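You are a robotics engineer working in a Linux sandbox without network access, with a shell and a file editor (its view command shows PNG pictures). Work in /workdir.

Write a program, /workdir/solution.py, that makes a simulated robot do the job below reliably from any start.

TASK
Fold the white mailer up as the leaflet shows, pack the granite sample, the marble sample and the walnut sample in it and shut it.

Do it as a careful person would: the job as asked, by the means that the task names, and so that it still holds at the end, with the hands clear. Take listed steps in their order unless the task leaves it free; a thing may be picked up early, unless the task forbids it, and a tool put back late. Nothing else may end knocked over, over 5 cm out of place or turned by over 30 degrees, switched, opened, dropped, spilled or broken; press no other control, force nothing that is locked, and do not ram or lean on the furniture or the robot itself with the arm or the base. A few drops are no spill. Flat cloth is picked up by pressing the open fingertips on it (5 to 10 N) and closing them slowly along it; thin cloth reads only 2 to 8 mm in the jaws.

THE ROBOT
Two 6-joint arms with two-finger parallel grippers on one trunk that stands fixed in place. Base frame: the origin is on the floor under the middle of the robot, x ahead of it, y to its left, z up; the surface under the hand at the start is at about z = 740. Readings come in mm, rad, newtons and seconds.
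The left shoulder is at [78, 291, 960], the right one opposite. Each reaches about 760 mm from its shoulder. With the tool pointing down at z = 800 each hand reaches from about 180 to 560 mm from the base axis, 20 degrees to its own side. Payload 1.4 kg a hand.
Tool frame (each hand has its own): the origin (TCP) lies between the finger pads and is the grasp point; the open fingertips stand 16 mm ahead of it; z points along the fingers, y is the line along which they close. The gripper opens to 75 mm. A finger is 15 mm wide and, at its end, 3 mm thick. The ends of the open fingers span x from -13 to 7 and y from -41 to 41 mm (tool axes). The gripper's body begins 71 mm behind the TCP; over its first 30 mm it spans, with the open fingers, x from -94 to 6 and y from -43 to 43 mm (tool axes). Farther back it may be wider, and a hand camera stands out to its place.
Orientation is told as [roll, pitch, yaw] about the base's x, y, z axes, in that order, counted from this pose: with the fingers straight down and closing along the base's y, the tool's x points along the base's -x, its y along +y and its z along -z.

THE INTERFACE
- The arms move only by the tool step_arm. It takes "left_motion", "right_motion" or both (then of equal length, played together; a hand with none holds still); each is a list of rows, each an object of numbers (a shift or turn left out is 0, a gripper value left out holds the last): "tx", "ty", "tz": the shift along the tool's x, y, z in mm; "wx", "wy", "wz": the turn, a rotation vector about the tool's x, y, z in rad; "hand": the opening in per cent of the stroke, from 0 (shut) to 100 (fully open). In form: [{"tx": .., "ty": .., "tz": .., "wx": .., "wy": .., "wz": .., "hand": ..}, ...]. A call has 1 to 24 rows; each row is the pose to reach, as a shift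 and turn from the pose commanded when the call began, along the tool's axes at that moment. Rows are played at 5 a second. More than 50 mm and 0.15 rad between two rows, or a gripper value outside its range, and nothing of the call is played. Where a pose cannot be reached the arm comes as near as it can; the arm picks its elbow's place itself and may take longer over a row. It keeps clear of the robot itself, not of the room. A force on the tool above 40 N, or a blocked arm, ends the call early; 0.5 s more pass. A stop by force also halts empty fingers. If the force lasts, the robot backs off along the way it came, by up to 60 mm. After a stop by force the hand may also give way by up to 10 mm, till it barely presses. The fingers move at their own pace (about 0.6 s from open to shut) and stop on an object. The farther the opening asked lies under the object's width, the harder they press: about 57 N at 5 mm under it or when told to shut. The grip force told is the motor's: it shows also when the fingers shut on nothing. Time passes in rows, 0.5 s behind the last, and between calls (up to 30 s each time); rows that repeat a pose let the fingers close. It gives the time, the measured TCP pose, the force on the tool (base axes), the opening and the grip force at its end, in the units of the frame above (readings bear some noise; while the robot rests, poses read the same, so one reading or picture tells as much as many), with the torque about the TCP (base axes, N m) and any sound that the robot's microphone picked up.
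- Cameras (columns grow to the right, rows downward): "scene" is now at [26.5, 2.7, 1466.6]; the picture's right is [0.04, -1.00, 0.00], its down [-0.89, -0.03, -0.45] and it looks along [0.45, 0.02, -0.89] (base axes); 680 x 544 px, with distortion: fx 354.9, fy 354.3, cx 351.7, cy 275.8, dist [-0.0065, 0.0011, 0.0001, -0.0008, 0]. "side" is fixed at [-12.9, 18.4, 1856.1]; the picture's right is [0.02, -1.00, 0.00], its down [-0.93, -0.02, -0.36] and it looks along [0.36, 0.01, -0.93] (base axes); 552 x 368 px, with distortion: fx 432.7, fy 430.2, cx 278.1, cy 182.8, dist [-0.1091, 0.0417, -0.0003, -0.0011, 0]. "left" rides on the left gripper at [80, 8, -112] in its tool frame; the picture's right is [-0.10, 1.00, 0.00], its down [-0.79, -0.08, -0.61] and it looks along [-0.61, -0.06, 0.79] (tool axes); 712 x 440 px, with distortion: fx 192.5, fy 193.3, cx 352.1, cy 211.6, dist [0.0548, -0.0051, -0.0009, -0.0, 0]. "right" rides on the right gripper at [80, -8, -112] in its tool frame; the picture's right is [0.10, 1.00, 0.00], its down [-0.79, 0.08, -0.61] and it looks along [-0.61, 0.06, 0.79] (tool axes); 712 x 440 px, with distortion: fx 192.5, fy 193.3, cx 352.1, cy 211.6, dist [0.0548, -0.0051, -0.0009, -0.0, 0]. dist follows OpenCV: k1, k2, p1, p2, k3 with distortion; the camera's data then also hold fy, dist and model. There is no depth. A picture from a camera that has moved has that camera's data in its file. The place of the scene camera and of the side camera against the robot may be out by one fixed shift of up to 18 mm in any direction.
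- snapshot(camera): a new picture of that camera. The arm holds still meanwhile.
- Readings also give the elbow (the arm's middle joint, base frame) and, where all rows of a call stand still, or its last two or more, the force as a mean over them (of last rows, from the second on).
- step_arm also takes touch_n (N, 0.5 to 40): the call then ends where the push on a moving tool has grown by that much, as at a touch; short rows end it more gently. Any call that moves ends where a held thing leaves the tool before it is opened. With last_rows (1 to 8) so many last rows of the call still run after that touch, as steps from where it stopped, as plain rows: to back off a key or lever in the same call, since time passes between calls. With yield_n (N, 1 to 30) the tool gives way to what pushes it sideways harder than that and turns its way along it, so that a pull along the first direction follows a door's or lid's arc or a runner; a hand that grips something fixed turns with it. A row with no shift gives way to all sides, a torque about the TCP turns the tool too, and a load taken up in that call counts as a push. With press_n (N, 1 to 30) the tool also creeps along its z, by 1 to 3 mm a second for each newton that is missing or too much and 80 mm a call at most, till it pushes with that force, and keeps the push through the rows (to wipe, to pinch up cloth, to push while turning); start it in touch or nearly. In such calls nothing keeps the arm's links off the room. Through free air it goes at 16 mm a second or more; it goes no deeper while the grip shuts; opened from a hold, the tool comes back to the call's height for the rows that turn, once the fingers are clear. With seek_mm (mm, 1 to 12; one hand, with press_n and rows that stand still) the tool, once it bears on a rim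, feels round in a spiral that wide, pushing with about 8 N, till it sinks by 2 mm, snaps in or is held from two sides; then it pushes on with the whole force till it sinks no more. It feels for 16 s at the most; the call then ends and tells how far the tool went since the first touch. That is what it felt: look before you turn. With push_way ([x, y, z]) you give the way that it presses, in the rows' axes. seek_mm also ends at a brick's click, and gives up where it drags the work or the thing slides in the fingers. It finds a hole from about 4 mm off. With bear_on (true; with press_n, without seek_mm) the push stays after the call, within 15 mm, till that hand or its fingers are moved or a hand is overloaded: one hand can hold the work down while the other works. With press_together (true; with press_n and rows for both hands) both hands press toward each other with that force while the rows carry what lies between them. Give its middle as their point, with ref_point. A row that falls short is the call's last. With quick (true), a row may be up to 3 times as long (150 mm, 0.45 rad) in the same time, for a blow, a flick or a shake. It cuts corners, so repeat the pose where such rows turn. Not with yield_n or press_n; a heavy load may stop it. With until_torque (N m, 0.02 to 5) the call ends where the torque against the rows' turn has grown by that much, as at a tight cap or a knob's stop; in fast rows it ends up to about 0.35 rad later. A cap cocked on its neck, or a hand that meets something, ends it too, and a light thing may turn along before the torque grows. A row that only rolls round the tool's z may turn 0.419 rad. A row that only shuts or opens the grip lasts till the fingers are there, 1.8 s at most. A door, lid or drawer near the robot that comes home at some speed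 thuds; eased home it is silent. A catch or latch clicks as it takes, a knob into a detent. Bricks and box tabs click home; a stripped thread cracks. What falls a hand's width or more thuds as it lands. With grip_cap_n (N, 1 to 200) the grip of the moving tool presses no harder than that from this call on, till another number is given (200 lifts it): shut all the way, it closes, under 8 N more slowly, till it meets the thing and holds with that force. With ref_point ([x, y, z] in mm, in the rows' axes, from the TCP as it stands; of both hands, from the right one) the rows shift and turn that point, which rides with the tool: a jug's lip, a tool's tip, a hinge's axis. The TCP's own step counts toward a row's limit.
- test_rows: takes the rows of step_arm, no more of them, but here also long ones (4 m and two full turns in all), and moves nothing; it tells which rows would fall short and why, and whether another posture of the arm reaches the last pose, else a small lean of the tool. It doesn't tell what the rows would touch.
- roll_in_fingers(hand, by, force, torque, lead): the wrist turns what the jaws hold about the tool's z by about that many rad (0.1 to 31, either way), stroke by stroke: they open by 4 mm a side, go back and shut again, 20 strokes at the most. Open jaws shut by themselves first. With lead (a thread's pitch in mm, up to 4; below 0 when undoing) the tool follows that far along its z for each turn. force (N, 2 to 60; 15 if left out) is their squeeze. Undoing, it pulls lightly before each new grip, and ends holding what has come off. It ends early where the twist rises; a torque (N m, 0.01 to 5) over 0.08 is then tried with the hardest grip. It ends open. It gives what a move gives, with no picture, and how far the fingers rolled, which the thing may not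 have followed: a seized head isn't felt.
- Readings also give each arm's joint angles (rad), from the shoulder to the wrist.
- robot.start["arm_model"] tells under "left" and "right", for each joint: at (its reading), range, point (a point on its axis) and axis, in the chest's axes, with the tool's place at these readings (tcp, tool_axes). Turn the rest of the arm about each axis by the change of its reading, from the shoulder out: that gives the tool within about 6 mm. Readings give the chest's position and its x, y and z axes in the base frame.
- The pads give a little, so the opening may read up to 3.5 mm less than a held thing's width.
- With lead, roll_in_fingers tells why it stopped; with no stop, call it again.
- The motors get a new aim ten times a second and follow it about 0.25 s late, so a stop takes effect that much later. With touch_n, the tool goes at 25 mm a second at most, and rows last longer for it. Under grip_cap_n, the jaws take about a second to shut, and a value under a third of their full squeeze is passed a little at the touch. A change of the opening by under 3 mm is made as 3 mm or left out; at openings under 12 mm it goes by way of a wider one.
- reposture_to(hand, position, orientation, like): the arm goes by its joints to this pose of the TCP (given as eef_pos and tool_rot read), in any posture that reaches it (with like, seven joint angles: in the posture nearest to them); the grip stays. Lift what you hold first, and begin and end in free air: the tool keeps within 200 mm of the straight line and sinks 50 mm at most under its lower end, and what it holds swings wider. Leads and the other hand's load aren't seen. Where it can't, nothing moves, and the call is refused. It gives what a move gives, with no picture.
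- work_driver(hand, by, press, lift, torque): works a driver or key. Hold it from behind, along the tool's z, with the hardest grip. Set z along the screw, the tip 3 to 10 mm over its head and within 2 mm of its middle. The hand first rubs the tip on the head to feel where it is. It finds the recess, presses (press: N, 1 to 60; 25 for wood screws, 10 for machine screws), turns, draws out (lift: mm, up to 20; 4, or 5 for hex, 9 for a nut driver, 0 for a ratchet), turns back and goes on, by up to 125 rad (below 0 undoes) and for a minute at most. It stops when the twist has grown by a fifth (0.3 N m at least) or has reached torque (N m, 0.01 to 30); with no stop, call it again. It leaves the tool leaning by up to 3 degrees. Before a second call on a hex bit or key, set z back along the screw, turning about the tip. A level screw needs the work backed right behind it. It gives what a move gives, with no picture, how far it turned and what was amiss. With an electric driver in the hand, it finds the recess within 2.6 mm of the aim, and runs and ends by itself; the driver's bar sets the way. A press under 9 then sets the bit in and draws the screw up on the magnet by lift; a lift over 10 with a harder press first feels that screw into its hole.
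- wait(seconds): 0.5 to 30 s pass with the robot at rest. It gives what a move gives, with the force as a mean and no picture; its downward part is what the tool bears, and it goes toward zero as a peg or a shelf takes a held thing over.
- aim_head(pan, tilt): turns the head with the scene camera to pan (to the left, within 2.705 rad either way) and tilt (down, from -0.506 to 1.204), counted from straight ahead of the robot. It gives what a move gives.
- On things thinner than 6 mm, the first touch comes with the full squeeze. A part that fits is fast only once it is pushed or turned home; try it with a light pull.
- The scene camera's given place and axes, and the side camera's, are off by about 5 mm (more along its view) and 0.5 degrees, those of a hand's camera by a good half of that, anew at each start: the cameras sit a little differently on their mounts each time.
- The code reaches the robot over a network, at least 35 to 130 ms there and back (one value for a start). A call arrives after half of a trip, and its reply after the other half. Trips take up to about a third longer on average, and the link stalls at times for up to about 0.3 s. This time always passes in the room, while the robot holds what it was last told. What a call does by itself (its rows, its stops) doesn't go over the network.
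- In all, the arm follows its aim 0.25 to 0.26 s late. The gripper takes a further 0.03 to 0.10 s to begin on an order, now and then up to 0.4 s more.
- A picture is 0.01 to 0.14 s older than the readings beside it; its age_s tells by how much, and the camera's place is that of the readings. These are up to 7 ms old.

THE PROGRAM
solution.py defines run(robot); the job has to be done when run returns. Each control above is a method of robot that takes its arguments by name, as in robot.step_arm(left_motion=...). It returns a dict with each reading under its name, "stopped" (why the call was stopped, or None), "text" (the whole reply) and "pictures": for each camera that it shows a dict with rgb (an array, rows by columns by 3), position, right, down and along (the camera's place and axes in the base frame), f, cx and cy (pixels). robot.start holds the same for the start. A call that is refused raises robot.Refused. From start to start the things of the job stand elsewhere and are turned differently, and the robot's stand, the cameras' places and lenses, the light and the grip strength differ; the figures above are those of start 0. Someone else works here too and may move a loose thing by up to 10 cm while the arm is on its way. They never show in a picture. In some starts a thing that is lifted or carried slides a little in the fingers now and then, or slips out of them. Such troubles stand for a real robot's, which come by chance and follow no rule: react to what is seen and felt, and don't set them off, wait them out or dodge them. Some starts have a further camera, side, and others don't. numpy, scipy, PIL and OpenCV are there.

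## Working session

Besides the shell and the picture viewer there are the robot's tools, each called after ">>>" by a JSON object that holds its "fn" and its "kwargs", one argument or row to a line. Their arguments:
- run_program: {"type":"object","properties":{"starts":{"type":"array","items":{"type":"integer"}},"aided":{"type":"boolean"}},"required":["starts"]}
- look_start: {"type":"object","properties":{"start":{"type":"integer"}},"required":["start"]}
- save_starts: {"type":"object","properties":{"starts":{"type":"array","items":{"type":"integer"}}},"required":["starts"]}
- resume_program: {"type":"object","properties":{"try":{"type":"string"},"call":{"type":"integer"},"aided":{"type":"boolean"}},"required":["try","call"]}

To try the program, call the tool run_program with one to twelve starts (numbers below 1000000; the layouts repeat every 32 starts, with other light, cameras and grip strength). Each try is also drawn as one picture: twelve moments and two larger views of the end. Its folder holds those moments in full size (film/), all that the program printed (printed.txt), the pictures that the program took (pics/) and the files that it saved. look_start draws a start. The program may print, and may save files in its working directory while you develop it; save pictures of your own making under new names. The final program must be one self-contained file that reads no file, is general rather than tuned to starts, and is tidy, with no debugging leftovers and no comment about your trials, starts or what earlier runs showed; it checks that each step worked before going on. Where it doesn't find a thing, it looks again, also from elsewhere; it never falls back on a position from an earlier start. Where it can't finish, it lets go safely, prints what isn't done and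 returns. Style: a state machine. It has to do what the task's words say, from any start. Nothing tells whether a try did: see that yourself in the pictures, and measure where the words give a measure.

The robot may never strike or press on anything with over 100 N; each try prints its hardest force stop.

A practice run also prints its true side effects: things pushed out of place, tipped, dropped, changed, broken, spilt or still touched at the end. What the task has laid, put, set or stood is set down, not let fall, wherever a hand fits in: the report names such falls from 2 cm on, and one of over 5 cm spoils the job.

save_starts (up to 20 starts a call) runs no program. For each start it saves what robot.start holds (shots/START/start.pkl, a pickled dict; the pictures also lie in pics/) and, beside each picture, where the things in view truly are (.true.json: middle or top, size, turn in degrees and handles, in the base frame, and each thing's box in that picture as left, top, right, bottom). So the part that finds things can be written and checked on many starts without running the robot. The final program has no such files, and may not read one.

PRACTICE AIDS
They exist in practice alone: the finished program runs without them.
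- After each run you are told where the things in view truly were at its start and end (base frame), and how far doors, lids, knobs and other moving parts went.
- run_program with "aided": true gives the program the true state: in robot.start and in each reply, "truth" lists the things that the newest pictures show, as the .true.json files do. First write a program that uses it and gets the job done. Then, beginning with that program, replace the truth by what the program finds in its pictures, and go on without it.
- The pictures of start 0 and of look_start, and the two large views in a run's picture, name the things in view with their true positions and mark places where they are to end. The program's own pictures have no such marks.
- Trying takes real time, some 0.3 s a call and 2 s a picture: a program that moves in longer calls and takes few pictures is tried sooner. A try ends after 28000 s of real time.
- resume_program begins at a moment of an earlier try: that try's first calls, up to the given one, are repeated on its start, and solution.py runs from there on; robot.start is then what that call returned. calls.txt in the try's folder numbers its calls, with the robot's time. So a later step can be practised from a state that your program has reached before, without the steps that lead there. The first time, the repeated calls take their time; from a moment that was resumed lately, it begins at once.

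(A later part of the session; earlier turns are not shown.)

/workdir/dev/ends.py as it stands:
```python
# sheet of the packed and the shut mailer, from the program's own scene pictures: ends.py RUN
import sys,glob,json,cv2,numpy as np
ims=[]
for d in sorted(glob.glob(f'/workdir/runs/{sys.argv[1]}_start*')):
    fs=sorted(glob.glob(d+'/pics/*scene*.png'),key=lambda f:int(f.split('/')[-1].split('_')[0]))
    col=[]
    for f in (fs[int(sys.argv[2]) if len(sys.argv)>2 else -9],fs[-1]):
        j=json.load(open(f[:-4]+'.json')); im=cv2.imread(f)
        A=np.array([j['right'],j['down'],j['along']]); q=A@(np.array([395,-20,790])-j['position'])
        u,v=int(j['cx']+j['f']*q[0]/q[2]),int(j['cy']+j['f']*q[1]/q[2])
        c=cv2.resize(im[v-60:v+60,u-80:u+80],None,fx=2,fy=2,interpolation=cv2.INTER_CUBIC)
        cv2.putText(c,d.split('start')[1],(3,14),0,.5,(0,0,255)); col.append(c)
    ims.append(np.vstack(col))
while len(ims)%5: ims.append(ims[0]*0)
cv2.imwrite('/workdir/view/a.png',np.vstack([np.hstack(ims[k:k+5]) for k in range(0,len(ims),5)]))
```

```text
truly, at the start (base frame, mm): white mailer middle [471.0, -16.0, 741.0], turned -133.0 degrees; granite sample middle [417.0, 221.0, 749.0], turned 30.0 degrees; white mailer inside top [474.0, -19.0, 743.0], turned -133.0 degrees; marble sample middle [554.0, 263.0, 749.0], turned -104.0 degrees; walnut sample middle [708.0, -349.0, 749.0], turned 85.0 degrees; white mailer right wall top middle [353.0, -145.0, 741.0], turned to 0.0 degrees (shut 90.0, open 0.0); white mailer right front ear middle [314.0, -51.0, 741.0], turned to -0.0 degrees (shut 90.0, open 0.0); white mailer right inner wall middle [330.0, -170.0, 741.0], turned to 0.0 degrees (shut 90.0, open 0.0); white mailer right outer wall middle [376.0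, -119.0, 741.0], turned to 0.0 degrees (shut 90.0, open 0.0); white mailer front wall middle [403.0, 47.0, 741.0], turned to 0.0 degrees (shut 90.0, open 0.0); white mailer right back ear middle [449.0, -175.0, 741.0], turned to 0.0 degrees (shut 90.0, open 0.0); white mailer left front ear middle [493.0, 144.0, 741.0], turned to -0.0 degrees (shut 90.0, open 0.0); white mailer back wall middle [540.0, -79.0, 741.0], turned to -0.0 degrees (shut 90.0, open 0.0); white mailer left outer wall middle [566.0, 87.0, 741.0], turned to 0.0 degrees (shut 90.0, open 0.0); white mailer right lid wing middle [526.0, -230.0, 741.0], turned to 0.0 degrees (shut 90.0, open 0.0); white mailer left wall top middle [589.0, 113.0, 741.0], turned to 0.0 degrees (shut 90.0, open 0.0)
truly, at the end (base frame, mm): white mailer middle [378.0, -11.0, 741.0], turned -89.0 degrees; granite sample middle [377.0, 38.0, 752.0], turned 90.0 degrees; white mailer inside top [382.0, -11.0, 743.0], turned -89.0 degrees; walnut sample middle [383.0, -65.0, 752.0], turned 91.0 degrees; white mailer left wall top middle [376.0, 94.0, 804.0], turned to 94.9 degrees (shut 90.0, open 0.0); white mailer right wall top middle [380.0, -116.0, 805.0], turned to 89.1 degrees (shut 90.0, open 0.0); white mailer left outer wall middle [376.0, 97.0, 773.0], turned to 89.6 degrees (shut 90.0, open 0.0); white mailer right outer wall middle [380.0, -120.0, 773.0], turned to 89.6 degrees (shut 90.0, open 0.0); white mailer left back ear middle [410.0, 95.0, 771.0], turned to 89.6 degrees (shut 90.0, open 0.0); white mailer left inner wall middle [376.0, 91.0, 773.0], turned to 85.5 degrees (shut 90.0, open 0.0); white mailer left lid wing middle [377.0, 84.0, 779.0], turned to 94.7 degrees (shut 90.0, open 0.0);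 white mailer right inner wall middle [380.0, -113.0, 774.0], turned to 90.2 degrees (shut 90.0, open 0.0); white mailer right lid wing middle [380.0, -107.0, 779.0], turned to 93.8 degrees (shut 90.0, open 0.0); white mailer left front ear middle [342.0, 93.0, 772.0], turned to 89.5 degrees (shut 90.0, open 0.0); white mailer right front ear middle [346.0, -117.0, 772.0], turned to 89.5 degrees (shut 90.0, open 0.0); white mailer lid middle [379.0, -11.0, 802.0], turned to 91.5 degrees (shut 90.0, open 0.0)
truly, parts that move: white mailer right wall top turns from 90 (shut) to 0 (open) degrees: 0 at the start, 0 to 99.3 on the way, 89.1 at the end; white mailer right front ear turns from 90 (shut) to 0 (open) degrees: -0 at the start, -76.7 to 158.8 on the way, 89.5 at the end; white mailer right inner wall turns from 90 (shut) to 0 (open) degrees: 0 at the start, 0 to 108.9 on the way, 90.2 at the end; white mailer right outer wall turns from 90 (shut) to 0 (open) degrees: 0 at the start, 0 to 90.4 on the way, 89.6 at the end; white mailer front wall turns from 90 (shut) to 0 (open) degrees: 0 at the start, 0 to 160.6 on the way, 89.3 at the end; white mailer right back ear turns from 90 (shut) to 0 (open) degrees: 0 at the start, -49 to 155.7 on the way, 89.5 at the end; white mailer left front ear turns from 90 (shut) to 0 (open) degrees: -0 at the start, -76.7 to 158.4 on the way, 89.5 at the end; white mailer back wall turns from 90 (shut) to 0 (open) degrees: -0 at the start, -0 to 153.4 on the way, 90.7 at the end

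start 234: the program ran to its end; ended at 1188 s after 646 calls; force stops 0; side effects: none; picture: runs/105_start234/film.png
truly, at the start (base frame, mm): white mailer middle [283.0, 25.0, 741.0], turned -80.0 degrees; granite sample middle [222.0, 404.0, 749.0], turned -110.0 degrees; white mailer inside top [287.0, 26.0, 743.0], turned -80.0 degrees; marble sample middle [409.0, 321.0, 749.0], turned -87.0 degrees; walnut sample middle [479.0, -182.0, 749.0], turned -68.0 degrees; white mailer front wall middle [192.0, 9.0, 741.0], turned to 0.0 degrees (shut 90.0, open 0.0); white mailer left inner wall middle [248.0, 231.0, 741.0], turned to 0.0 degrees (shut 90.0, open 0.0); white mailer right outer wall middle [307.0, -113.0, 741.0], turned to 0.0 degrees (shut 90.0, open 0.0); white mailer left back ear middle [351.0, 171.0, 741.0], turned to 0.0 degrees (shut 90.0, open 0.0); white mailer left wall top middle [254.0, 197.0, 741.0], turned to 0.0 degrees (shut 90.0, open 0.0); white mailer back wall middle [375.0, 41.0, 741.0], turned to -0.0 degrees (shut 90.0, open 0.0); white mailer right front ear middle [216.0, -121.0, 741.0], turned to -0.0 degrees (shut 90.0, open 0.0); white mailer left outer wall middle [260.0, 163.0, 741.0], turned to 0.0 degrees (shut 90.0, open 0.0); white mailer right wall top middle [313.0, -147.0, 741.0], turned to 0.0 degrees (shut 90.0, open 0.0); white mailer right back ear middle [396.0, -90.0, 741.0], turned to 0.0 degrees (shut 90.0, open 0.0); white mailer left lid wing middle [446.0, 175.0, 741.0], turned to 0.0 degrees (shut 90.0, open 0.0)
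truly, at the end (base frame, mm): white mailer middle [387.0, -12.0, 741.0], turned -89.0 degrees; granite sample middle [389.0, 42.0, 752.0], turned -91.0 degrees; marble sample middle [394.0, -8.0, 752.0], turned -93.0 degrees; walnut sample middle [388.0, -60.0, 752.0], turned -88.0 degrees; white mailer right wall top middle [388.0, -118.0, 804.0], turned to 90.8 degrees (shut 90.0, open 0.0); white mailer left wall top middle [385.0, 93.0, 804.0], turned to 93.7 degrees (shut 90.0, open 0.0); white mailer right outer wall middle [388.0, -121.0, 773.0], turned to 89.6 degrees (shut 90.0, open 0.0); white mailer right back ear middle [422.0, -117.0, 771.0], turned to 89.6 degrees (shut 90.0, open 0.0); white mailer right inner wall middle [388.0, -114.0, 773.0], turned to 88.6 degrees (shut 90.0, open 0.0); white mailer left outer wall middle [385.0, 96.0, 773.0], turned to 89.6 degrees (shut 90.0, open 0.0); white mailer right lid wing middle [389.0, -107.0, 779.0], turned to 95.5 degrees (shut 90.0, open 0.0); white mailer left back ear middle [419.0, 93.0, 771.0], turned to 89.6 degrees (shut 90.0, open 0.0); white mailer right front ear middle [354.0, -118.0, 772.0], turned to 89.5 degrees (shut 90.0, open 0.0); white mailer left inner wall middle [385.0, 89.0, 773.0], turned to 85.7 degrees (shut 90.0, open 0.0); white mailer left lid wing middle [386.0, 83.0, 779.0], turned to 94.2 degrees (shut 90.0, open 0.0); white mailer left front ear middle [351.0, 92.0, 772.0], turned to 89.5 degrees (shut 90.0, open 0.0)
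truly, parts that move: white mailer front wall turns from 90 (shut) to 0 (open) degrees: 0 at the start, 0 to 160.1 on the way, 89.3 at the end; white mailer left inner wall turns from 90 (shut) to 0 (open) degrees: 0 at the start, 0 to 109.7 on the way, 85.7 at the end; white mailer right outer wall turns from 90 (shut) to 0 (open) degrees: 0 at the start, 0 to 90.3 on the way, 89.6 at the end; white mailer left back ear turns from 90 (shut) to 0 (open) degrees: 0 at the start, -48.7 to 160.2 on the way, 89.6 at the end; white mailer left wall top turns from 90 (shut) to 0 (open) degrees: 0 at the start, 0 to 99.1 on the way, 93.7 at the end; white mailer back wall turns from 90 (shut) to 0 (open) degrees: -0 at the start, -0 to 153.3 on the way, 90.9 at the end; white mailer right front ear turns from 90 (shut) to 0 (open) degrees: -0 at the start, -75.2 to 156.6 on the way, 89.5 at the end; white mailer left outer wall turns from 90 (shut) to 0 (open) degrees: 0 at the start, -0.1 to 90.4 on the way, 89.6 at the end

start 236: the program ran to its end; ended at 1129 s after 615 calls; force stops 0; side effects: none; picture: runs/105_start236/film.png
truly, at the start (base frame, mm): white mailer middle [454.0, -12.0, 741.0], turned -95.0 degrees; granite sample middle [627.0, 202.0, 749.0], turned -111.0 degrees; white mailer inside top [458.0, -13.0, 743.0], turned -95.0 degrees; marble sample middle [441.0, 350.0, 749.0], turned 145.0 degrees; walnut sample middle [326.0, -268.0, 749.0], turned -146.0 degrees; white mailer right front ear middle [351.0, -136.0, 741.0], turned to -0.0 degrees (shut 90.0, open 0.0); white mailer left front ear middle [374.0, 128.0, 741.0], turned to -0.0 degrees (shut 90.0, open 0.0); white mailer front wall middle [361.0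, -4.0, 741.0], turned to 0.0 degrees (shut 90.0, open 0.0); white mailer left inner wall middle [473.0, 196.0, 741.0], turned to 0.0 degrees (shut 90.0, open 0.0); white mailer right outer wall middle [441.0, -152.0, 741.0], turned to 0.0 degrees (shut 90.0, open 0.0); white mailer left wall top middle [470.0, 162.0, 741.0], turned to 0.0 degrees (shut 90.0, open 0.0); white mailer right wall top middle [438.0, -187.0, 741.0], turned to 0.0 degrees (shut 90.0, open 0.0); white mailer left outer wall middle [466.0, 127.0, 741.0], turned to 0.0 degrees (shut 90.0, open 0.0); white mailer right inner wall middle [435.0, -221.0, 741.0], turned to 0.0 degrees (shut 90.0, open 0.0); white mailer right back ear middle [533.0, -153.0, 741.0], turned to 0.0 degrees (shut 90.0, open 0.0); white mailer left back ear middle [557.0, 111.0, 741.0], turned to 0.0 degrees (shut 90.0, open 0.0)
truly, at the end (base frame, mm): white mailer middle [405.0, -12.0, 741.0], turned -90.0 degrees; granite sample middle [410.0, 40.0, 752.0], turned -93.0 degrees; white mailer inside top [409.0, -12.0, 743.0], turned -90.0 degrees; marble sample middle [412.0, -8.0, 752.0], turned 88.0 degrees; walnut sample middle [407.0, -61.0, 752.0], turned -91.0 degrees; white mailer right wall top middle [405.0, -118.0, 805.0], turned to 87.8 degrees (shut 90.0, open 0.0); white mailer left wall top middle [405.0, 93.0, 804.0], turned to 94.9 degrees (shut 90.0, open 0.0); white mailer right outer wall middle [405.0, -121.0, 773.0], turned to 89.6 degrees (shut 90.0, open 0.0); white mailer left outer wall middle [405.0, 96.0, 773.0], turned to 89.6 degrees (shut 90.0, open 0.0); white mailer right inner wall middle [405.0, -114.0, 774.0], turned to 91.6 degrees (shut 90.0, open 0.0); white mailer left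 inner wall middle [405.0, 90.0, 773.0], turned to 85.4 degrees (shut 90.0, open 0.0); white mailer right back ear middle [439.0, -118.0, 771.0], turned to 89.6 degrees (shut 90.0, open 0.0); white mailer left front ear middle [371.0, 93.0, 772.0], turned to 89.5 degrees (shut 90.0, open 0.0); white mailer right lid wing middle [405.0, -107.0, 779.0], turned to 94.8 degrees (shut 90.0, open 0.0); white mailer left back ear middle [439.0, 93.0, 771.0], turned to 89.6 degrees (shut 90.0, open 0.0); white mailer left lid wing middle [406.0, 83.0, 779.0], turned to 95.1 degrees (shut 90.0, open 0.0)
truly, parts that move: white mailer right front ear turns from 90 (shut) to 0 (open) degrees: -0 at the start, -72.9 to 158.5 on the way, 89.5 at the end; white mailer left front ear turns from 90 (shut) to 0 (open) degrees: -0 at the start, -72.9 to 157.4 on the way, 89.5 at the end; white mailer front wall turns from 90 (shut) to 0 (open) degrees: 0 at the start, 0 to 159.4 on the way, 89.2 at the end; white mailer left inner wall turns from 90 (shut) to 0 (open) degrees: 0 at the start, -1.2 to 107.7 on the way, 85.4 at the end; white mailer right outer wall turns from 90 (shut) to 0 (open) degrees: 0 at the start, 0 to 90.4 on the way, 89.6 at the end; white mailer left wall top turns from 90 (shut) to 0 (open) degrees: 0 at the start, 0 to 99.1 on the way, 94.9 at the end; white mailer right wall top turns from 90 (shut) to 0 (open) degrees: 0 at the start, 0 to 99.2 on the way, 87.8 at the end; white mailer left outer wall turns from 90 (shut) to 0 (open) degrees: 0 at the start, -0.1 to 90.4 on the way, 89.6 at the end

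start 238: the program ran to its end; ended at 1160 s after 634 calls; force stops 0; side effects: none; picture: runs/105_start238/film.png
truly, at the start (base frame, mm): white mailer middle [310.0, 20.0, 741.0], turned -64.0 degrees; granite sample middle [275.0, 342.0, 749.0], turned 120.0 degrees; white mailer inside top [314.0, 21.0, 743.0], turned -64.0 degrees; marble sample middle [466.0, 320.0, 749.0], turned -130.0 degrees; walnut sample middle [314.0, -365.0, 749.0], turned 142.0 degrees; white mailer left back ear middle [335.0, 179.0, 741.0], turned to 0.0 degrees (shut 90.0, open 0.0); white mailer front wall middle [227.0, -21.0, 741.0], turned to 0.0 degrees (shut 90.0, open 0.0); white mailer right front ear middle [285.0, -140.0, 741.0], turned to -0.0 degrees (shut 90.0, open 0.0); white mailer left lid wing middle [425.0, 209.0, 741.0], turned to 0.0 degrees (shut 90.0, open 0.0); white mailer left wall top middle [234.0, 177.0, 741.0], turned to 0.0 degrees (shut 90.0, open 0.0); white mailer left outer wall middle [249.0, 146.0, 741.0], turned to 0.0 degrees (shut 90.0, open 0.0); white mailer right outer wall middle [371.0, -107.0, 741.0], turned to 0.0 degrees (shut 90.0, open 0.0); white mailer left inner wall middle [219.0, 208.0, 741.0], turned to 0.0 degrees (shut 90.0, open 0.0); white mailer right wall top middle [386.0, -138.0, 741.0], turned to 0.0 degrees (shut 90.0, open 0.0); white mailer back wall middle [394.0, 60.0, 741.0], turned to -0.0 degrees (shut 90.0, open 0.0); white mailer right inner wall middle [401.0, -169.0, 741.0], turned to 0.0 degrees (shut 90.0, open 0.0)
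truly, at the end (base frame, mm): white mailer middle [375.0, -61.0, 741.0], turned -90.0 degrees; granite sample middle [378.0, -9.0, 752.0], turned 89.0 degrees; walnut sample middle [375.0, -114.0, 752.0], turned 91.0 degrees; white mailer right wall top middle [376.0, -166.0, 804.0], turned to 92.8 degrees (shut 90.0, open 0.0); white mailer left wall top middle [374.0, 44.0, 804.0], turned to 92.9 degrees (shut 90.0, open 0.0); white mailer right outer wall middle [376.0, -170.0, 773.0], turned to 89.6 degrees (shut 90.0, open 0.0); white mailer right back ear middle [410.0, -166.0, 771.0], turned to 89.6 degrees (shut 90.0, open 0.0); white mailer left outer wall middle [374.0, 47.0, 773.0], turned to 89.6 degrees (shut 90.0, open 0.0); white mailer left back ear middle [408.0, 44.0, 771.0], turned to 89.6 degrees (shut 90.0, open 0.0); white mailer right inner wall middle [376.0, -163.0, 773.0], turned to 86.6 degrees (shut 90.0, open 0.0); white mailer right lid wing middle [377.0, -156.0, 779.0], turned to 95.1 degrees (shut 90.0, open 0.0); white mailer left inner wall middle [374.0, 40.0, 773.0], turned to 86.5 degrees (shut 90.0, open 0.0); white mailer left lid wing middle [375.0, 34.0, 779.0], turned to 94.5 degrees (shut 90.0, open 0.0); white mailer right front ear middle [342.0, -167.0, 772.0], turned to 89.5 degrees (shut 90.0, open 0.0); white mailer left front ear middle [340.0, 44.0, 772.0], turned to 89.7 degrees (shut 90.0, open 0.0); white mailer lid middle [376.0, -61.0, 802.0], turned to 91.3 degrees (shut 90.0, open 0.0)
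truly, parts that move: white mailer left back ear turns from 90 (shut) to 0 (open) degrees: 0 at the start, -48 to 160.4 on the way, 89.6 at the end; white mailer front wall turns from 90 (shut) to 0 (open) degrees: 0 at the start, 0 to 159.1 on the way, 89.3 at the end; white mailer right front ear turns from 90 (shut) to 0 (open) degrees: -0 at the start, -72 to 157.9 on the way, 89.5 at the end; white mailer left lid wing turns from 90 (shut) to 0 (open) degrees: 0 at the start, 0 to 159.6 on the way, 94.5 at the end; white mailer left wall top turns from 90 (shut) to 0 (open) degrees: 0 at the start, 0 to 99.2 on the way, 92.9 at the end; white mailer left outer wall turns from 90 (shut) to 0 (open) degrees: 0 at the start, -0.1 to 90.5 on the way, 89.6 at the end; white mailer right outer wall turns from 90 (shut) to 0 (open) degrees: 0 at the start, 0 to 90.4 on the way, 89.6 at the end; white mailer left inner wall turns from 90 (shut) to 0 (open) degrees: 0 at the start, -1.2 to 108.9 on the way, 86.5 at the end
```

```bash
cd /workdir/dev; sed -i 's/while len(ims)%5/while len(ims)%6/; s/ims\[k:k+5\]) for k in range(0,len(ims),5)/ims[k:k+6]) for k in range(0,len(ims),6)/; s/fx=2,fy=2/fx=1.6,fy=1.6/' ends.py; python3 ends.py 105 -5
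```

```text
(no output)
```

View /workdir/view/a.png

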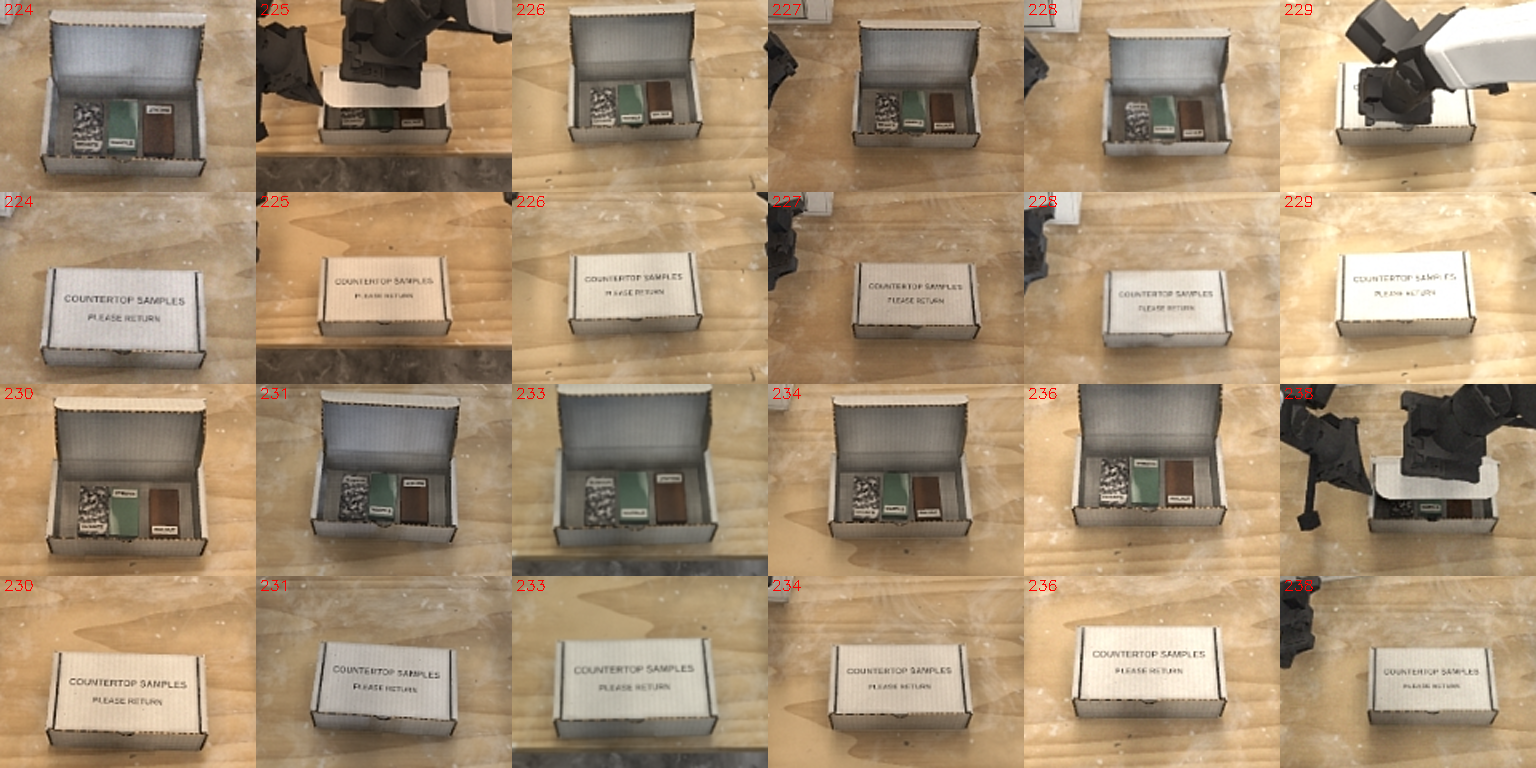

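```bash
cd /workdir; cmp solution.py dev/final_105.py && echo same
```

```text
same
```

>>> {"fn": "run_program", "kwargs": {
  "starts": [239,241,242,244,246,247,250,251,253,254]
}}

```text
start 239: the program ran to its end; ended at 1334 s after 736 calls; force stops 0; side effects: none; picture: runs/106_start239/film.png
truly, at the start (base frame, mm): white mailer middle [492.0, -156.0, 741.0], turned 136.0 degrees; granite sample middle [399.0, 293.0, 749.0], turned 178.0 degrees; white mailer inside top [489.0, -159.0, 743.0], turned 136.0 degrees; marble sample middle [516.0, 413.0, 749.0], turned -39.0 degrees; walnut sample middle [624.0, -472.0, 749.0], turned -161.0 degrees; white mailer right inner wall middle [341.0, -12.0, 741.0], turned to 0.0 degrees (shut 90.0, open 0.0); white mailer right wall top middle [365.0, -35.0, 741.0], turned to 0.0 degrees (shut 90.0, open 0.0); white mailer right front ear middle [460.0, 2.0, 741.0], turned to -0.0 degrees (shut 90.0, open 0.0); white mailer right outer wall middle [391.0, -59.0, 741.0], turned to 0.0 degrees (shut 90.0, open 0.0); white mailer tuck flap middle [304.0, -353.0, 741.0], turned to -0.0 degrees (shut 90.0, open 0.0); white mailer left lid wing middle [451.0, -373.0, 741.0], turned to 0.0 degrees (shut 90.0, open 0.0); white mailer right back ear middle [333.0, -131.0, 741.0], turned to 0.0 degrees (shut 90.0, open 0.0); white mailer lid middle [364.0, -290.0, 741.0], turned to -0.0 degrees (shut 90.0, open 0.0); white mailer front wall middle [556.0, -89.0, 741.0], turned to 0.0 degrees (shut 90.0, open 0.0); white mailer right lid wing middle [277.0, -207.0, 741.0], turned to 0.0 degrees (shut 90.0, open 0.0); white mailer left back ear middle [524.0, -314.0, 741.0], turned to 0.0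 degrees (shut 90.0, open 0.0)
truly, at the end (base frame, mm): white mailer middle [396.0, -35.0, 741.0], turned -89.0 degrees; granite sample middle [397.0, 16.0, 752.0], turned 92.0 degrees; marble sample middle [398.0, -34.0, 752.0], turned -91.0 degrees; walnut sample middle [402.0, -86.0, 752.0], turned -88.0 degrees; white mailer right wall top middle [399.0, -140.0, 805.0], turned to 87.4 degrees (shut 90.0, open 0.0); white mailer left wall top middle [394.0, 71.0, 804.0], turned to 91.1 degrees (shut 90.0, open 0.0); white mailer right outer wall middle [399.0, -143.0, 773.0], turned to 89.6 degrees (shut 90.0, open 0.0); white mailer right inner wall middle [399.0, -136.0, 774.0], turned to 91.9 degrees (shut 90.0, open 0.0); white mailer right back ear middle [433.0, -139.0, 771.0], turned to 89.6 degrees (shut 90.0, open 0.0); white mailer right front ear middle [365.0, -141.0, 772.0], turned to 89.5 degrees (shut 90.0, open 0.0); white mailer right lid wing middle [400.0, -130.0, 779.0], turned to 94.9 degrees (shut 90.0, open 0.0); white mailer left outer wall middle [394.0, 74.0, 773.0], turned to 89.6 degrees (shut 90.0, open 0.0); white mailer left back ear middle [427.0, 71.0, 771.0], turned to 89.6 degrees (shut 90.0, open 0.0); white mailer left inner wall middle [394.0, 67.0, 773.0], turned to 88.2 degrees (shut 90.0, open 0.0); white mailer left lid wing middle [395.0, 60.0, 779.0], turned to 94.7 degrees (shut 90.0, open 0.0); white mailer left front ear middle [359.0, 70.0, 772.0], turned to 89.6 degrees (shut 90.0, open 0.0)
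truly, parts that move: white mailer right inner wall turns from 90 (shut) to 0 (open) degrees: 0 at the start, -0.1 to 108 on the way, 91.9 at the end; white mailer right wall top turns from 90 (shut) to 0 (open) degrees: 0 at the start, 0 to 99.2 on the way, 87.4 at the end; white mailer right front ear turns from 90 (shut) to 0 (open) degrees: -0 at the start, -75.7 to 158.1 on the way, 89.5 at the end; white mailer right outer wall turns from 90 (shut) to 0 (open) degrees: 0 at the start, 0 to 90.5 on the way, 89.6 at the end; white mailer tuck flap turns from 90 (shut) to 0 (open) degrees: -0 at the start, -0 to 118 on the way, 88.1 at the end; white mailer left lid wing turns from 90 (shut) to 0 (open) degrees: 0 at the start, 0 to 160.1 on the way, 94.7 at the end; white mailer right back ear turns from 90 (shut) to 0 (open) degrees: 0 at the start, -48.5 to 157.9 on the way, 89.6 at the end; white mailer lid turns from 90 (shut) to 0 (open) degrees: -0 at the start, -21.1 to 91.5 on the way, 91.5 at the end
pack walnut: a move ended early: out of reach

start 241: the program ran to its end; ended at 1210 s after 629 calls; force stops 1, the hardest at 40 N; side effects: none; picture: runs/106_start241/film.png
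truly, at the start (base frame, mm): white mailer middle [480.0, -118.0, 741.0], turned -108.0 degrees; granite sample middle [357.0, 155.0, 749.0], turned 115.0 degrees; white mailer inside top [483.0, -119.0, 743.0], turned -108.0 degrees; marble sample middle [491.0, 263.0, 749.0], turned -4.0 degrees; walnut sample middle [480.0, -427.0, 749.0], turned -82.0 degrees; white mailer right front ear middle [352.0, -216.0, 741.0], turned to -0.0 degrees (shut 90.0, open 0.0); white mailer front wall middle [391.0, -89.0, 741.0], turned to 0.0 degrees (shut 90.0, open 0.0); white mailer right outer wall middle [437.0, -251.0, 741.0], turned to 0.0 degrees (shut 90.0, open 0.0); white mailer right wall top middle [427.0, -284.0, 741.0], turned to 0.0 degrees (shut 90.0, open 0.0); white mailer right inner wall middle [416.0, -317.0, 741.0], turned to 0.0 degrees (shut 90.0, open 0.0); white mailer left front ear middle [432.0, 36.0, 741.0], turned to -0.0 degrees (shut 90.0, open 0.0); white mailer right back ear middle [527.0, -272.0, 741.0], turned to 0.0 degrees (shut 90.0, open 0.0); white mailer back wall middle [568.0, -146.0, 741.0], turned to -0.0 degrees (shut 90.0, open 0.0); white mailer left outer wall middle [522.0, 16.0, 741.0], turned to 0.0 degrees (shut 90.0, open 0.0); white mailer left wall top middle [533.0, 49.0, 741.0], turned to 0.0 degrees (shut 90.0, open 0.0); white mailer left back ear middle [607.0, -19.0, 741.0], turned to 0.0 degrees (shut 90.0, open 0.0)
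truly, at the end (base frame, mm): white mailer middle [375.0, -13.0, 741.0], turned -90.0 degrees; granite sample middle [376.0, 42.0, 752.0], turned 88.0 degrees; white mailer inside top [379.0, -13.0, 743.0], turned -90.0 degrees; marble sample middle [379.0, -7.0, 752.0], turned 89.0 degrees; walnut sample middle [377.0, -59.0, 752.0], turned -90.0 degrees; white mailer right wall top middle [375.0, -118.0, 804.0], turned to 92.8 degrees (shut 90.0, open 0.0); white mailer left wall top middle [376.0, 93.0, 804.0], turned to 92.8 degrees (shut 90.0, open 0.0); white mailer right outer wall middle [375.0, -121.0, 773.0], turned to 89.6 degrees (shut 90.0, open 0.0); white mailer right back ear middle [408.0, -118.0, 771.0], turned to 89.6 degrees (shut 90.0, open 0.0); white mailer left outer wall middle [376.0, 96.0, 773.0], turned to 89.6 degrees (shut 90.0, open 0.0); white mailer right inner wall middle [375.0, -114.0, 773.0], turned to 86.5 degrees (shut 90.0, open 0.0); white mailer right lid wing middle [375.0, -107.0, 779.0], turned to 96.2 degrees (shut 90.0, open 0.0); white mailer left back ear middle [409.0, 92.0, 771.0], turned to 89.6 degrees (shut 90.0, open 0.0); white mailer left inner wall middle [376.0, 89.0, 773.0], turned to 86.6 degrees (shut 90.0, open 0.0); white mailer right front ear middle [341.0, -118.0, 772.0], turned to 89.5 degrees (shut 90.0, open 0.0); white mailer left lid wing middle [376.0, 83.0, 779.0], turned to 92.9 degrees (shut 90.0, open 0.0)
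truly, parts that move: white mailer right front ear turns from 90 (shut) to 0 (open) degrees: -0 at the start, -76.4 to 157.3 on the way, 89.5 at the end; white mailer front wall turns from 90 (shut) to 0 (open) degrees: 0 at the start, 0 to 160.5 on the way, 89.3 at the end; white mailer right outer wall turns from 90 (shut) to 0 (open) degrees: 0 at the start, 0 to 90.4 on the way, 89.6 at the end; white mailer right wall top turns from 90 (shut) to 0 (open) degrees: 0 at the start, 0 to 99.4 on the way, 92.8 at the end; white mailer right inner wall turns from 90 (shut) to 0 (open) degrees: 0 at the start, 0 to 109.4 on the way, 86.5 at the end; white mailer left front ear turns from 90 (shut) to 0 (open) degrees: -0 at the start, -76.4 to 157.7 on the way, 89.5 at the end; white mailer right back ear turns from 90 (shut) to 0 (open) degrees: 0 at the start, -52.4 to 160.2 on the way, 89.6 at the end; white mailer back wall turns from 90 (shut) to 0 (open) degrees: -0 at the start, -0 to 154.3 on the way, 91.1 at the end

start 242: the program ran to its end; ended at 1110 s after 605 calls; force stops 0; side effects: none; picture: runs/106_start242/film.png
truly, at the start (base frame, mm): white mailer middle [439.0, -138.0, 741.0], turned -33.0 degrees; granite sample middle [467.0, 395.0, 749.0], turned 167.0 degrees; white mailer inside top [442.0, -135.0, 743.0], turned -33.0 degrees; marble sample middle [477.0, 232.0, 749.0], turned -103.0 degrees; walnut sample middle [437.0, -363.0, 749.0], turned 76.0 degrees; white mailer left back ear middle [379.0, 11.0, 741.0], turned to 0.0 degrees (shut 90.0, open 0.0); white mailer left lid wing middle [441.0, 83.0, 741.0], turned to 0.0 degrees (shut 90.0, open 0.0); white mailer left inner wall middle [265.0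, -23.0, 741.0], turned to 0.0 degrees (shut 90.0, open 0.0); white mailer left wall top middle [293.0, -42.0, 741.0], turned to 0.0 degrees (shut 90.0, open 0.0); white mailer left outer wall middle [323.0, -61.0, 741.0], turned to 0.0 degrees (shut 90.0, open 0.0); white mailer left front ear middle [278.0, -142.0, 741.0], turned to -0.0 degrees (shut 90.0, open 0.0); white mailer front wall middle [388.0, -216.0, 741.0], turned to 0.0 degrees (shut 90.0, open 0.0); white mailer back wall middle [491.0, -61.0, 741.0], turned to -0.0 degrees (shut 90.0, open 0.0); white mailer lid middle [541.0, 16.0, 741.0], turned to -0.0 degrees (shut 90.0, open 0.0); white mailer tuck flap middle [589.0, 89.0, 741.0], turned to -0.0 degrees (shut 90.0, open 0.0); white mailer right front ear middle [500.0, -288.0, 741.0], turned to -0.0 degrees (shut 90.0, open 0.0)
truly, at the end (base frame, mm): white mailer middle [400.0, -15.0, 741.0], turned -89.0 degrees; granite sample middle [402.0, 34.0, 752.0], turned 90.0 degrees; white mailer inside top [404.0, -15.0, 743.0], turned -89.0 degrees; marble sample middle [407.0, -16.0, 752.0], turned -94.0 degrees; walnut sample middle [401.0, -68.0, 752.0], turned 92.0 degrees; white mailer right wall top middle [401.0, -121.0, 805.0], turned to 86.6 degrees (shut 90.0, open 0.0); white mailer left wall top middle [398.0, 90.0, 804.0], turned to 94.9 degrees (shut 90.0, open 0.0); white mailer right outer wall middle [401.0, -124.0, 773.0], turned to 89.6 degrees (shut 90.0, open 0.0); white mailer right inner wall middle [401.0, -117.0, 774.0], turned to 92.7 degrees (shut 90.0, open 0.0); white mailer right back ear middle [435.0, -120.0, 771.0], turned to 89.6 degrees (shut 90.0, open 0.0); white mailer right lid wing middle [402.0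, -111.0, 779.0], turned to 94.2 degrees (shut 90.0, open 0.0); white mailer right front ear middle [367.0, -121.0, 772.0], turned to 89.5 degrees (shut 90.0, open 0.0); white mailer left outer wall middle [398.0, 93.0, 773.0], turned to 89.6 degrees (shut 90.0, open 0.0); white mailer left back ear middle [432.0, 90.0, 771.0], turned to 89.6 degrees (shut 90.0, open 0.0); white mailer left inner wall middle [398.0, 86.0, 773.0], turned to 85.5 degrees (shut 90.0, open 0.0); white mailer left lid wing middle [399.0, 79.0, 779.0], turned to 96.4 degrees (shut 90.0, open 0.0)
truly, parts that move: white mailer left back ear turns from 90 (shut) to 0 (open) degrees: 0 at the start, -43.6 to 159.2 on the way, 89.6 at the end; white mailer left lid wing turns from 90 (shut) to 0 (open) degrees: 0 at the start, 0 to 162.9 on the way, 96.4 at the end; white mailer left inner wall turns from 90 (shut) to 0 (open) degrees: 0 at the start, 0 to 108 on the way, 85.5 at the end; white mailer left wall top turns from 90 (shut) to 0 (open) degrees: 0 at the start, 0 to 98.9 on the way, 94.9 at the end; white mailer left outer wall turns from 90 (shut) to 0 (open) degrees: 0 at the start, -0.1 to 90.4 on the way, 89.6 at the end; white mailer left front ear turns from 90 (shut) to 0 (open) degrees: -0 at the start, -73.8 to 157 on the way, 89.5 at the end; white mailer front wall turns from 90 (shut) to 0 (open) degrees: 0 at the start, 0 to 159.6 on the way, 89.3 at the end; white mailer back wall turns from 90 (shut) to 0 (open) degrees: -0 at the start, -0 to 152 on the way, 90.8 at the end

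start 244: the program ran to its end; ended at 1194 s after 641 calls; force stops 0; side effects: none; picture: runs/106_start244/film.png
truly, at the start (base frame, mm): white mailer middle [479.0, -165.0, 741.0], turned -27.0 degrees; granite sample middle [508.0, 355.0, 749.0], turned -171.0 degrees; white mailer inside top [481.0, -162.0, 743.0], turned -27.0 degrees; marble sample middle [606.0, 285.0, 749.0], turned -74.0 degrees; walnut sample middle [677.0, -450.0, 749.0], turned -110.0 degrees; white mailer left front ear middle [319.0, -187.0, 741.0], turned to -0.0 degrees (shut 90.0, open 0.0); white mailer left outer wall middle [354.0, -102.0, 741.0], turned to -0.0 degrees (shut 90.0, open 0.0); white mailer front wall middle [437.0, -248.0, 741.0], turned to 0.0 degrees (shut 90.0, open 0.0); white mailer left wall top middle [323.0, -86.0, 741.0], turned to -0.0 degrees (shut 90.0, open 0.0); white mailer left inner wall middle [292.0, -71.0, 741.0], turned to -0.0 degrees (shut 90.0, open 0.0); white mailer left back ear middle [402.0, -24.0, 741.0], turned to 0.0 degrees (shut 90.0, open 0.0); white mailer back wall middle [521.0, -82.0, 741.0], turned to -0.0 degrees (shut 90.0, open 0.0); white mailer right front ear middle [556.0, -307.0, 741.0], turned to -0.0 degrees (shut 90.0, open 0.0); white mailer right outer wall middle [604.0, -228.0, 741.0], turned to 0.0 degrees (shut 90.0, open 0.0); white mailer left lid wing middle [455.0, 55.0, 741.0], turned to 0.0 degrees (shut 90.0, open 0.0); white mailer lid middle [562.0, 0.0, 741.0], turned to -0.0 degrees (shut 90.0, open 0.0)
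truly, at the end (base frame, mm): white mailer middle [372.0, -9.0, 741.0], turned -91.0 degrees; granite sample middle [374.0, 43.0, 752.0], turned -92.0 degrees; white mailer inside top [376.0, -9.0, 743.0], turned -91.0 degrees; marble sample middle [379.0, -9.0, 752.0], turned -92.0 degrees; walnut sample middle [373.0, -61.0, 752.0], turned -89.0 degrees; white mailer left wall top middle [373.0, 96.0, 804.0], turned to 92.7 degrees (shut 90.0, open 0.0); white mailer right wall top middle [371.0, -114.0, 805.0], turned to 90.1 degrees (shut 90.0, open 0.0); white mailer left outer wall middle [373.0, 100.0, 773.0], turned to 89.6 degrees (shut 90.0, open 0.0); white mailer right outer wall middle [371.0, -118.0, 773.0], turned to 89.6 degrees (shut 90.0, open 0.0); white mailer left back ear middle [407.0, 96.0, 771.0], turned to 89.6 degrees (shut 90.0, open 0.0); white mailer right back ear middle [405.0, -114.0, 771.0], turned to 89.6 degrees (shut 90.0, open 0.0); white mailer left inner wall middle [373.0, 92.0, 773.0], turned to 86.6 degrees (shut 90.0, open 0.0); white mailer right inner wall middle [371.0, -110.0, 773.0], turned to 89.2 degrees (shut 90.0, open 0.0); white mailer left lid wing middle [374.0, 86.0, 779.0], turned to 95.7 degrees (shut 90.0, open 0.0); white mailer right lid wing middle [372.0, -104.0, 779.0], turned to 95.2 degrees (shut 90.0, open 0.0); white mailer left front ear middle [339.0, 96.0, 772.0], turned to 89.7 degrees (shut 90.0, open 0.0)
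truly, parts that move: white mailer left front ear turns from 90 (shut) to 0 (open) degrees: -0 at the start, -76.4 to 156.9 on the way, 89.7 at the end; white mailer left outer wall turns from 90 (shut) to 0 (open) degrees: -0 at the start, -1.2 to 90.4 on the way, 89.6 at the end; white mailer front wall turns from 90 (shut) to 0 (open) degrees: 0 at the start, 0 to 160.5 on the way, 89.3 at the end; white mailer left wall top turns from 90 (shut) to 0 (open) degrees: -0 at the start, -0 to 98.2 on the way, 92.7 at the end; white mailer left inner wall turns from 90 (shut) to 0 (open) degrees: -0 at the start, -0 to 109.1 on the way, 86.6 at the end; white mailer left back ear turns from 90 (shut) to 0 (open) degrees: 0 at the start, -47.6 to 160 on the way, 89.6 at the end; white mailer back wall turns from 90 (shut) to 0 (open) degrees: -0 at the start, -0.1 to 153 on the way, 90.8 at the end; white mailer right front ear turns from 90 (shut) to 0 (open) degrees: -0 at the start, -76.4 to 157.4 on the way, 89.5 at the end

start 246: the program ran to its end; ended at 1207 s after 682 calls; force stops 1, the hardest at 40 N; side effects: none; picture: runs/106_start246/film.png
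truly, at the start (base frame, mm): white mailer middle [369.0, -30.0, 741.0], turned -122.0 degrees; granite sample middle [241.0, 256.0, 749.0], turned -101.0 degrees; white mailer inside top [372.0, -32.0, 743.0], turned -122.0 degrees; marble sample middle [437.0, 330.0, 749.0], turned -143.0 degrees; walnut sample middle [502.0, -400.0, 749.0], turned -86.0 degrees; white mailer right outer wall middle [294.0, -149.0, 741.0], turned to 0.0 degrees (shut 90.0, open 0.0); white mailer left front ear middle [361.0, 131.0, 741.0], turned to -0.0 degrees (shut 90.0, open 0.0); white mailer right wall top middle [276.0, -178.0, 741.0], turned to 0.0 degrees (shut 90.0, open 0.0); white mailer right back ear middle [376.0, -191.0, 741.0], turned to 0.0 degrees (shut 90.0, open 0.0); white mailer right front ear middle [221.0, -94.0, 741.0], turned to -0.0 degrees (shut 90.0, open 0.0); white mailer right inner wall middle [258.0, -207.0, 741.0], turned to 0.0 degrees (shut 90.0, open 0.0); white mailer left wall top middle [462.0, 118.0, 741.0], turned to 0.0 degrees (shut 90.0, open 0.0); white mailer left outer wall middle [443.0, 88.0, 741.0], turned to 0.0 degrees (shut 90.0, open 0.0); white mailer left inner wall middle [480.0, 147.0, 741.0], turned to 0.0 degrees (shut 90.0, open 0.0); white mailer back wall middle [448.0, -80.0, 741.0], turned to -0.0 degrees (shut 90.0, open 0.0); white mailer front wall middle [290.0, 19.0, 741.0], turned to 0.0 degrees (shut 90.0, open 0.0)
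truly, at the end (base frame, mm): white mailer middle [378.0, -38.0, 741.0], turned -92.0 degrees; granite sample middle [381.0, 10.0, 752.0], turned -92.0 degrees; white mailer inside top [382.0, -39.0, 743.0], turned -92.0 degrees; marble sample middle [384.0, -40.0, 752.0], turned -94.0 degrees; walnut sample middle [380.0, -92.0, 752.0], turned -92.0 degrees; white mailer right wall top middle [375.0, -144.0, 804.0], turned to 92.7 degrees (shut 90.0, open 0.0); white mailer left wall top middle [381.0, 67.0, 804.0], turned to 94.8 degrees (shut 90.0, open 0.0); white mailer right outer wall middle [375.0, -147.0, 773.0], turned to 89.6 degrees (shut 90.0, open 0.0); white mailer right back ear middle [408.0, -145.0, 771.0], turned to 89.6 degrees (shut 90.0, open 0.0); white mailer left outer wall middle [381.0, 70.0, 773.0], turned to 89.6 degrees (shut 90.0, open 0.0); white mailer right inner wall middle [375.0, -140.0, 773.0], turned to 86.6 degrees (shut 90.0, open 0.0); white mailer left back ear middle [415.0, 66.0, 771.0], turned to 89.6 degrees (shut 90.0, open 0.0); white mailer right lid wing middle [376.0, -133.0, 779.0], turned to 94.8 degrees (shut 90.0, open 0.0); white mailer left inner wall middle [381.0, 63.0, 773.0], turned to 85.5 degrees (shut 90.0, open 0.0); white mailer left lid wing middle [381.0, 56.0, 779.0], turned to 95.6 degrees (shut 90.0, open 0.0); white mailer left front ear middle [347.0, 68.0, 772.0], turned to 89.5 degrees (shut 90.0, open 0.0)
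truly, parts that move: white mailer right outer wall turns from 90 (shut) to 0 (open) degrees: 0 at the start, 0 to 90.4 on the way, 89.6 at the end; white mailer left front ear turns from 90 (shut) to 0 (open) degrees: -0 at the start, -76.7 to 156.8 on the way, 89.5 at the end; white mailer right wall top turns from 90 (shut) to 0 (open) degrees: 0 at the start, -0.1 to 98.6 on the way, 92.7 at the end; white mailer right back ear turns from 90 (shut) to 0 (open) degrees: 0 at the start, -45.2 to 158.2 on the way, 89.6 at the end; white mailer right front ear turns from 90 (shut) to 0 (open) degrees: -0 at the start, -76.7 to 157.3 on the way, 89.5 at the end; white mailer right inner wall turns from 90 (shut) to 0 (open) degrees: 0 at the start, -0.1 to 107.8 on the way, 86.6 at the end; white mailer left wall top turns from 90 (shut) to 0 (open) degrees: 0 at the start, 0 to 98.8 on the way, 94.8 at the end; white mailer left outer wall turns from 90 (shut) to 0 (open) degrees: 0 at the start, -0.1 to 90.4 on the way, 89.6 at the end
front wall: the front wall slipped off the finger
pack walnut: the walnut sample is not where it was

start 247: the program ran to its end; ended at 1128 s after 625 calls; force stops 1, the hardest at 40 N; side effects: none; picture: runs/106_start247/film.png
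truly, at the start (base frame, mm): white mailer middle [397.0, -40.0, 741.0], turned -131.0 degrees; granite sample middle [243.0, 354.0, 749.0], turned 136.0 degrees; white mailer inside top [400.0, -43.0, 743.0], turned -131.0 degrees; marble sample middle [372.0, 434.0, 749.0], turned -17.0 degrees; walnut sample middle [388.0, -334.0, 749.0], turned 169.0 degrees; white mailer right outer wall middle [305.0, -145.0, 741.0], turned to 0.0 degrees (shut 90.0, open 0.0); white mailer right wall top middle [282.0, -172.0, 741.0], turned to 0.0 degrees (shut 90.0, open 0.0); white mailer right front ear middle [241.0, -79.0, 741.0], turned to -0.0 degrees (shut 90.0, open 0.0); white mailer right back ear middle [379.0, -200.0, 741.0], turned to 0.0 degrees (shut 90.0, open 0.0); white mailer right inner wall middle [260.0, -197.0, 741.0], turned to 0.0 degrees (shut 90.0, open 0.0); white mailer front wall middle [327.0, 21.0, 741.0], turned to 0.0 degrees (shut 90.0, open 0.0); white mailer back wall middle [467.0, -101.0, 741.0], turned to -0.0 degrees (shut 90.0, open 0.0); white mailer right lid wing middle [458.0, -253.0, 741.0], turned to 0.0 degrees (shut 90.0, open 0.0); white mailer left front ear middle [415.0, 120.0, 741.0], turned to -0.0 degrees (shut 90.0, open 0.0); white mailer lid middle [536.0, -161.0, 741.0], turned to -0.0 degrees (shut 90.0, open 0.0); white mailer left outer wall middle [489.0, 65.0, 741.0], turned to 0.0 degrees (shut 90.0, open 0.0)
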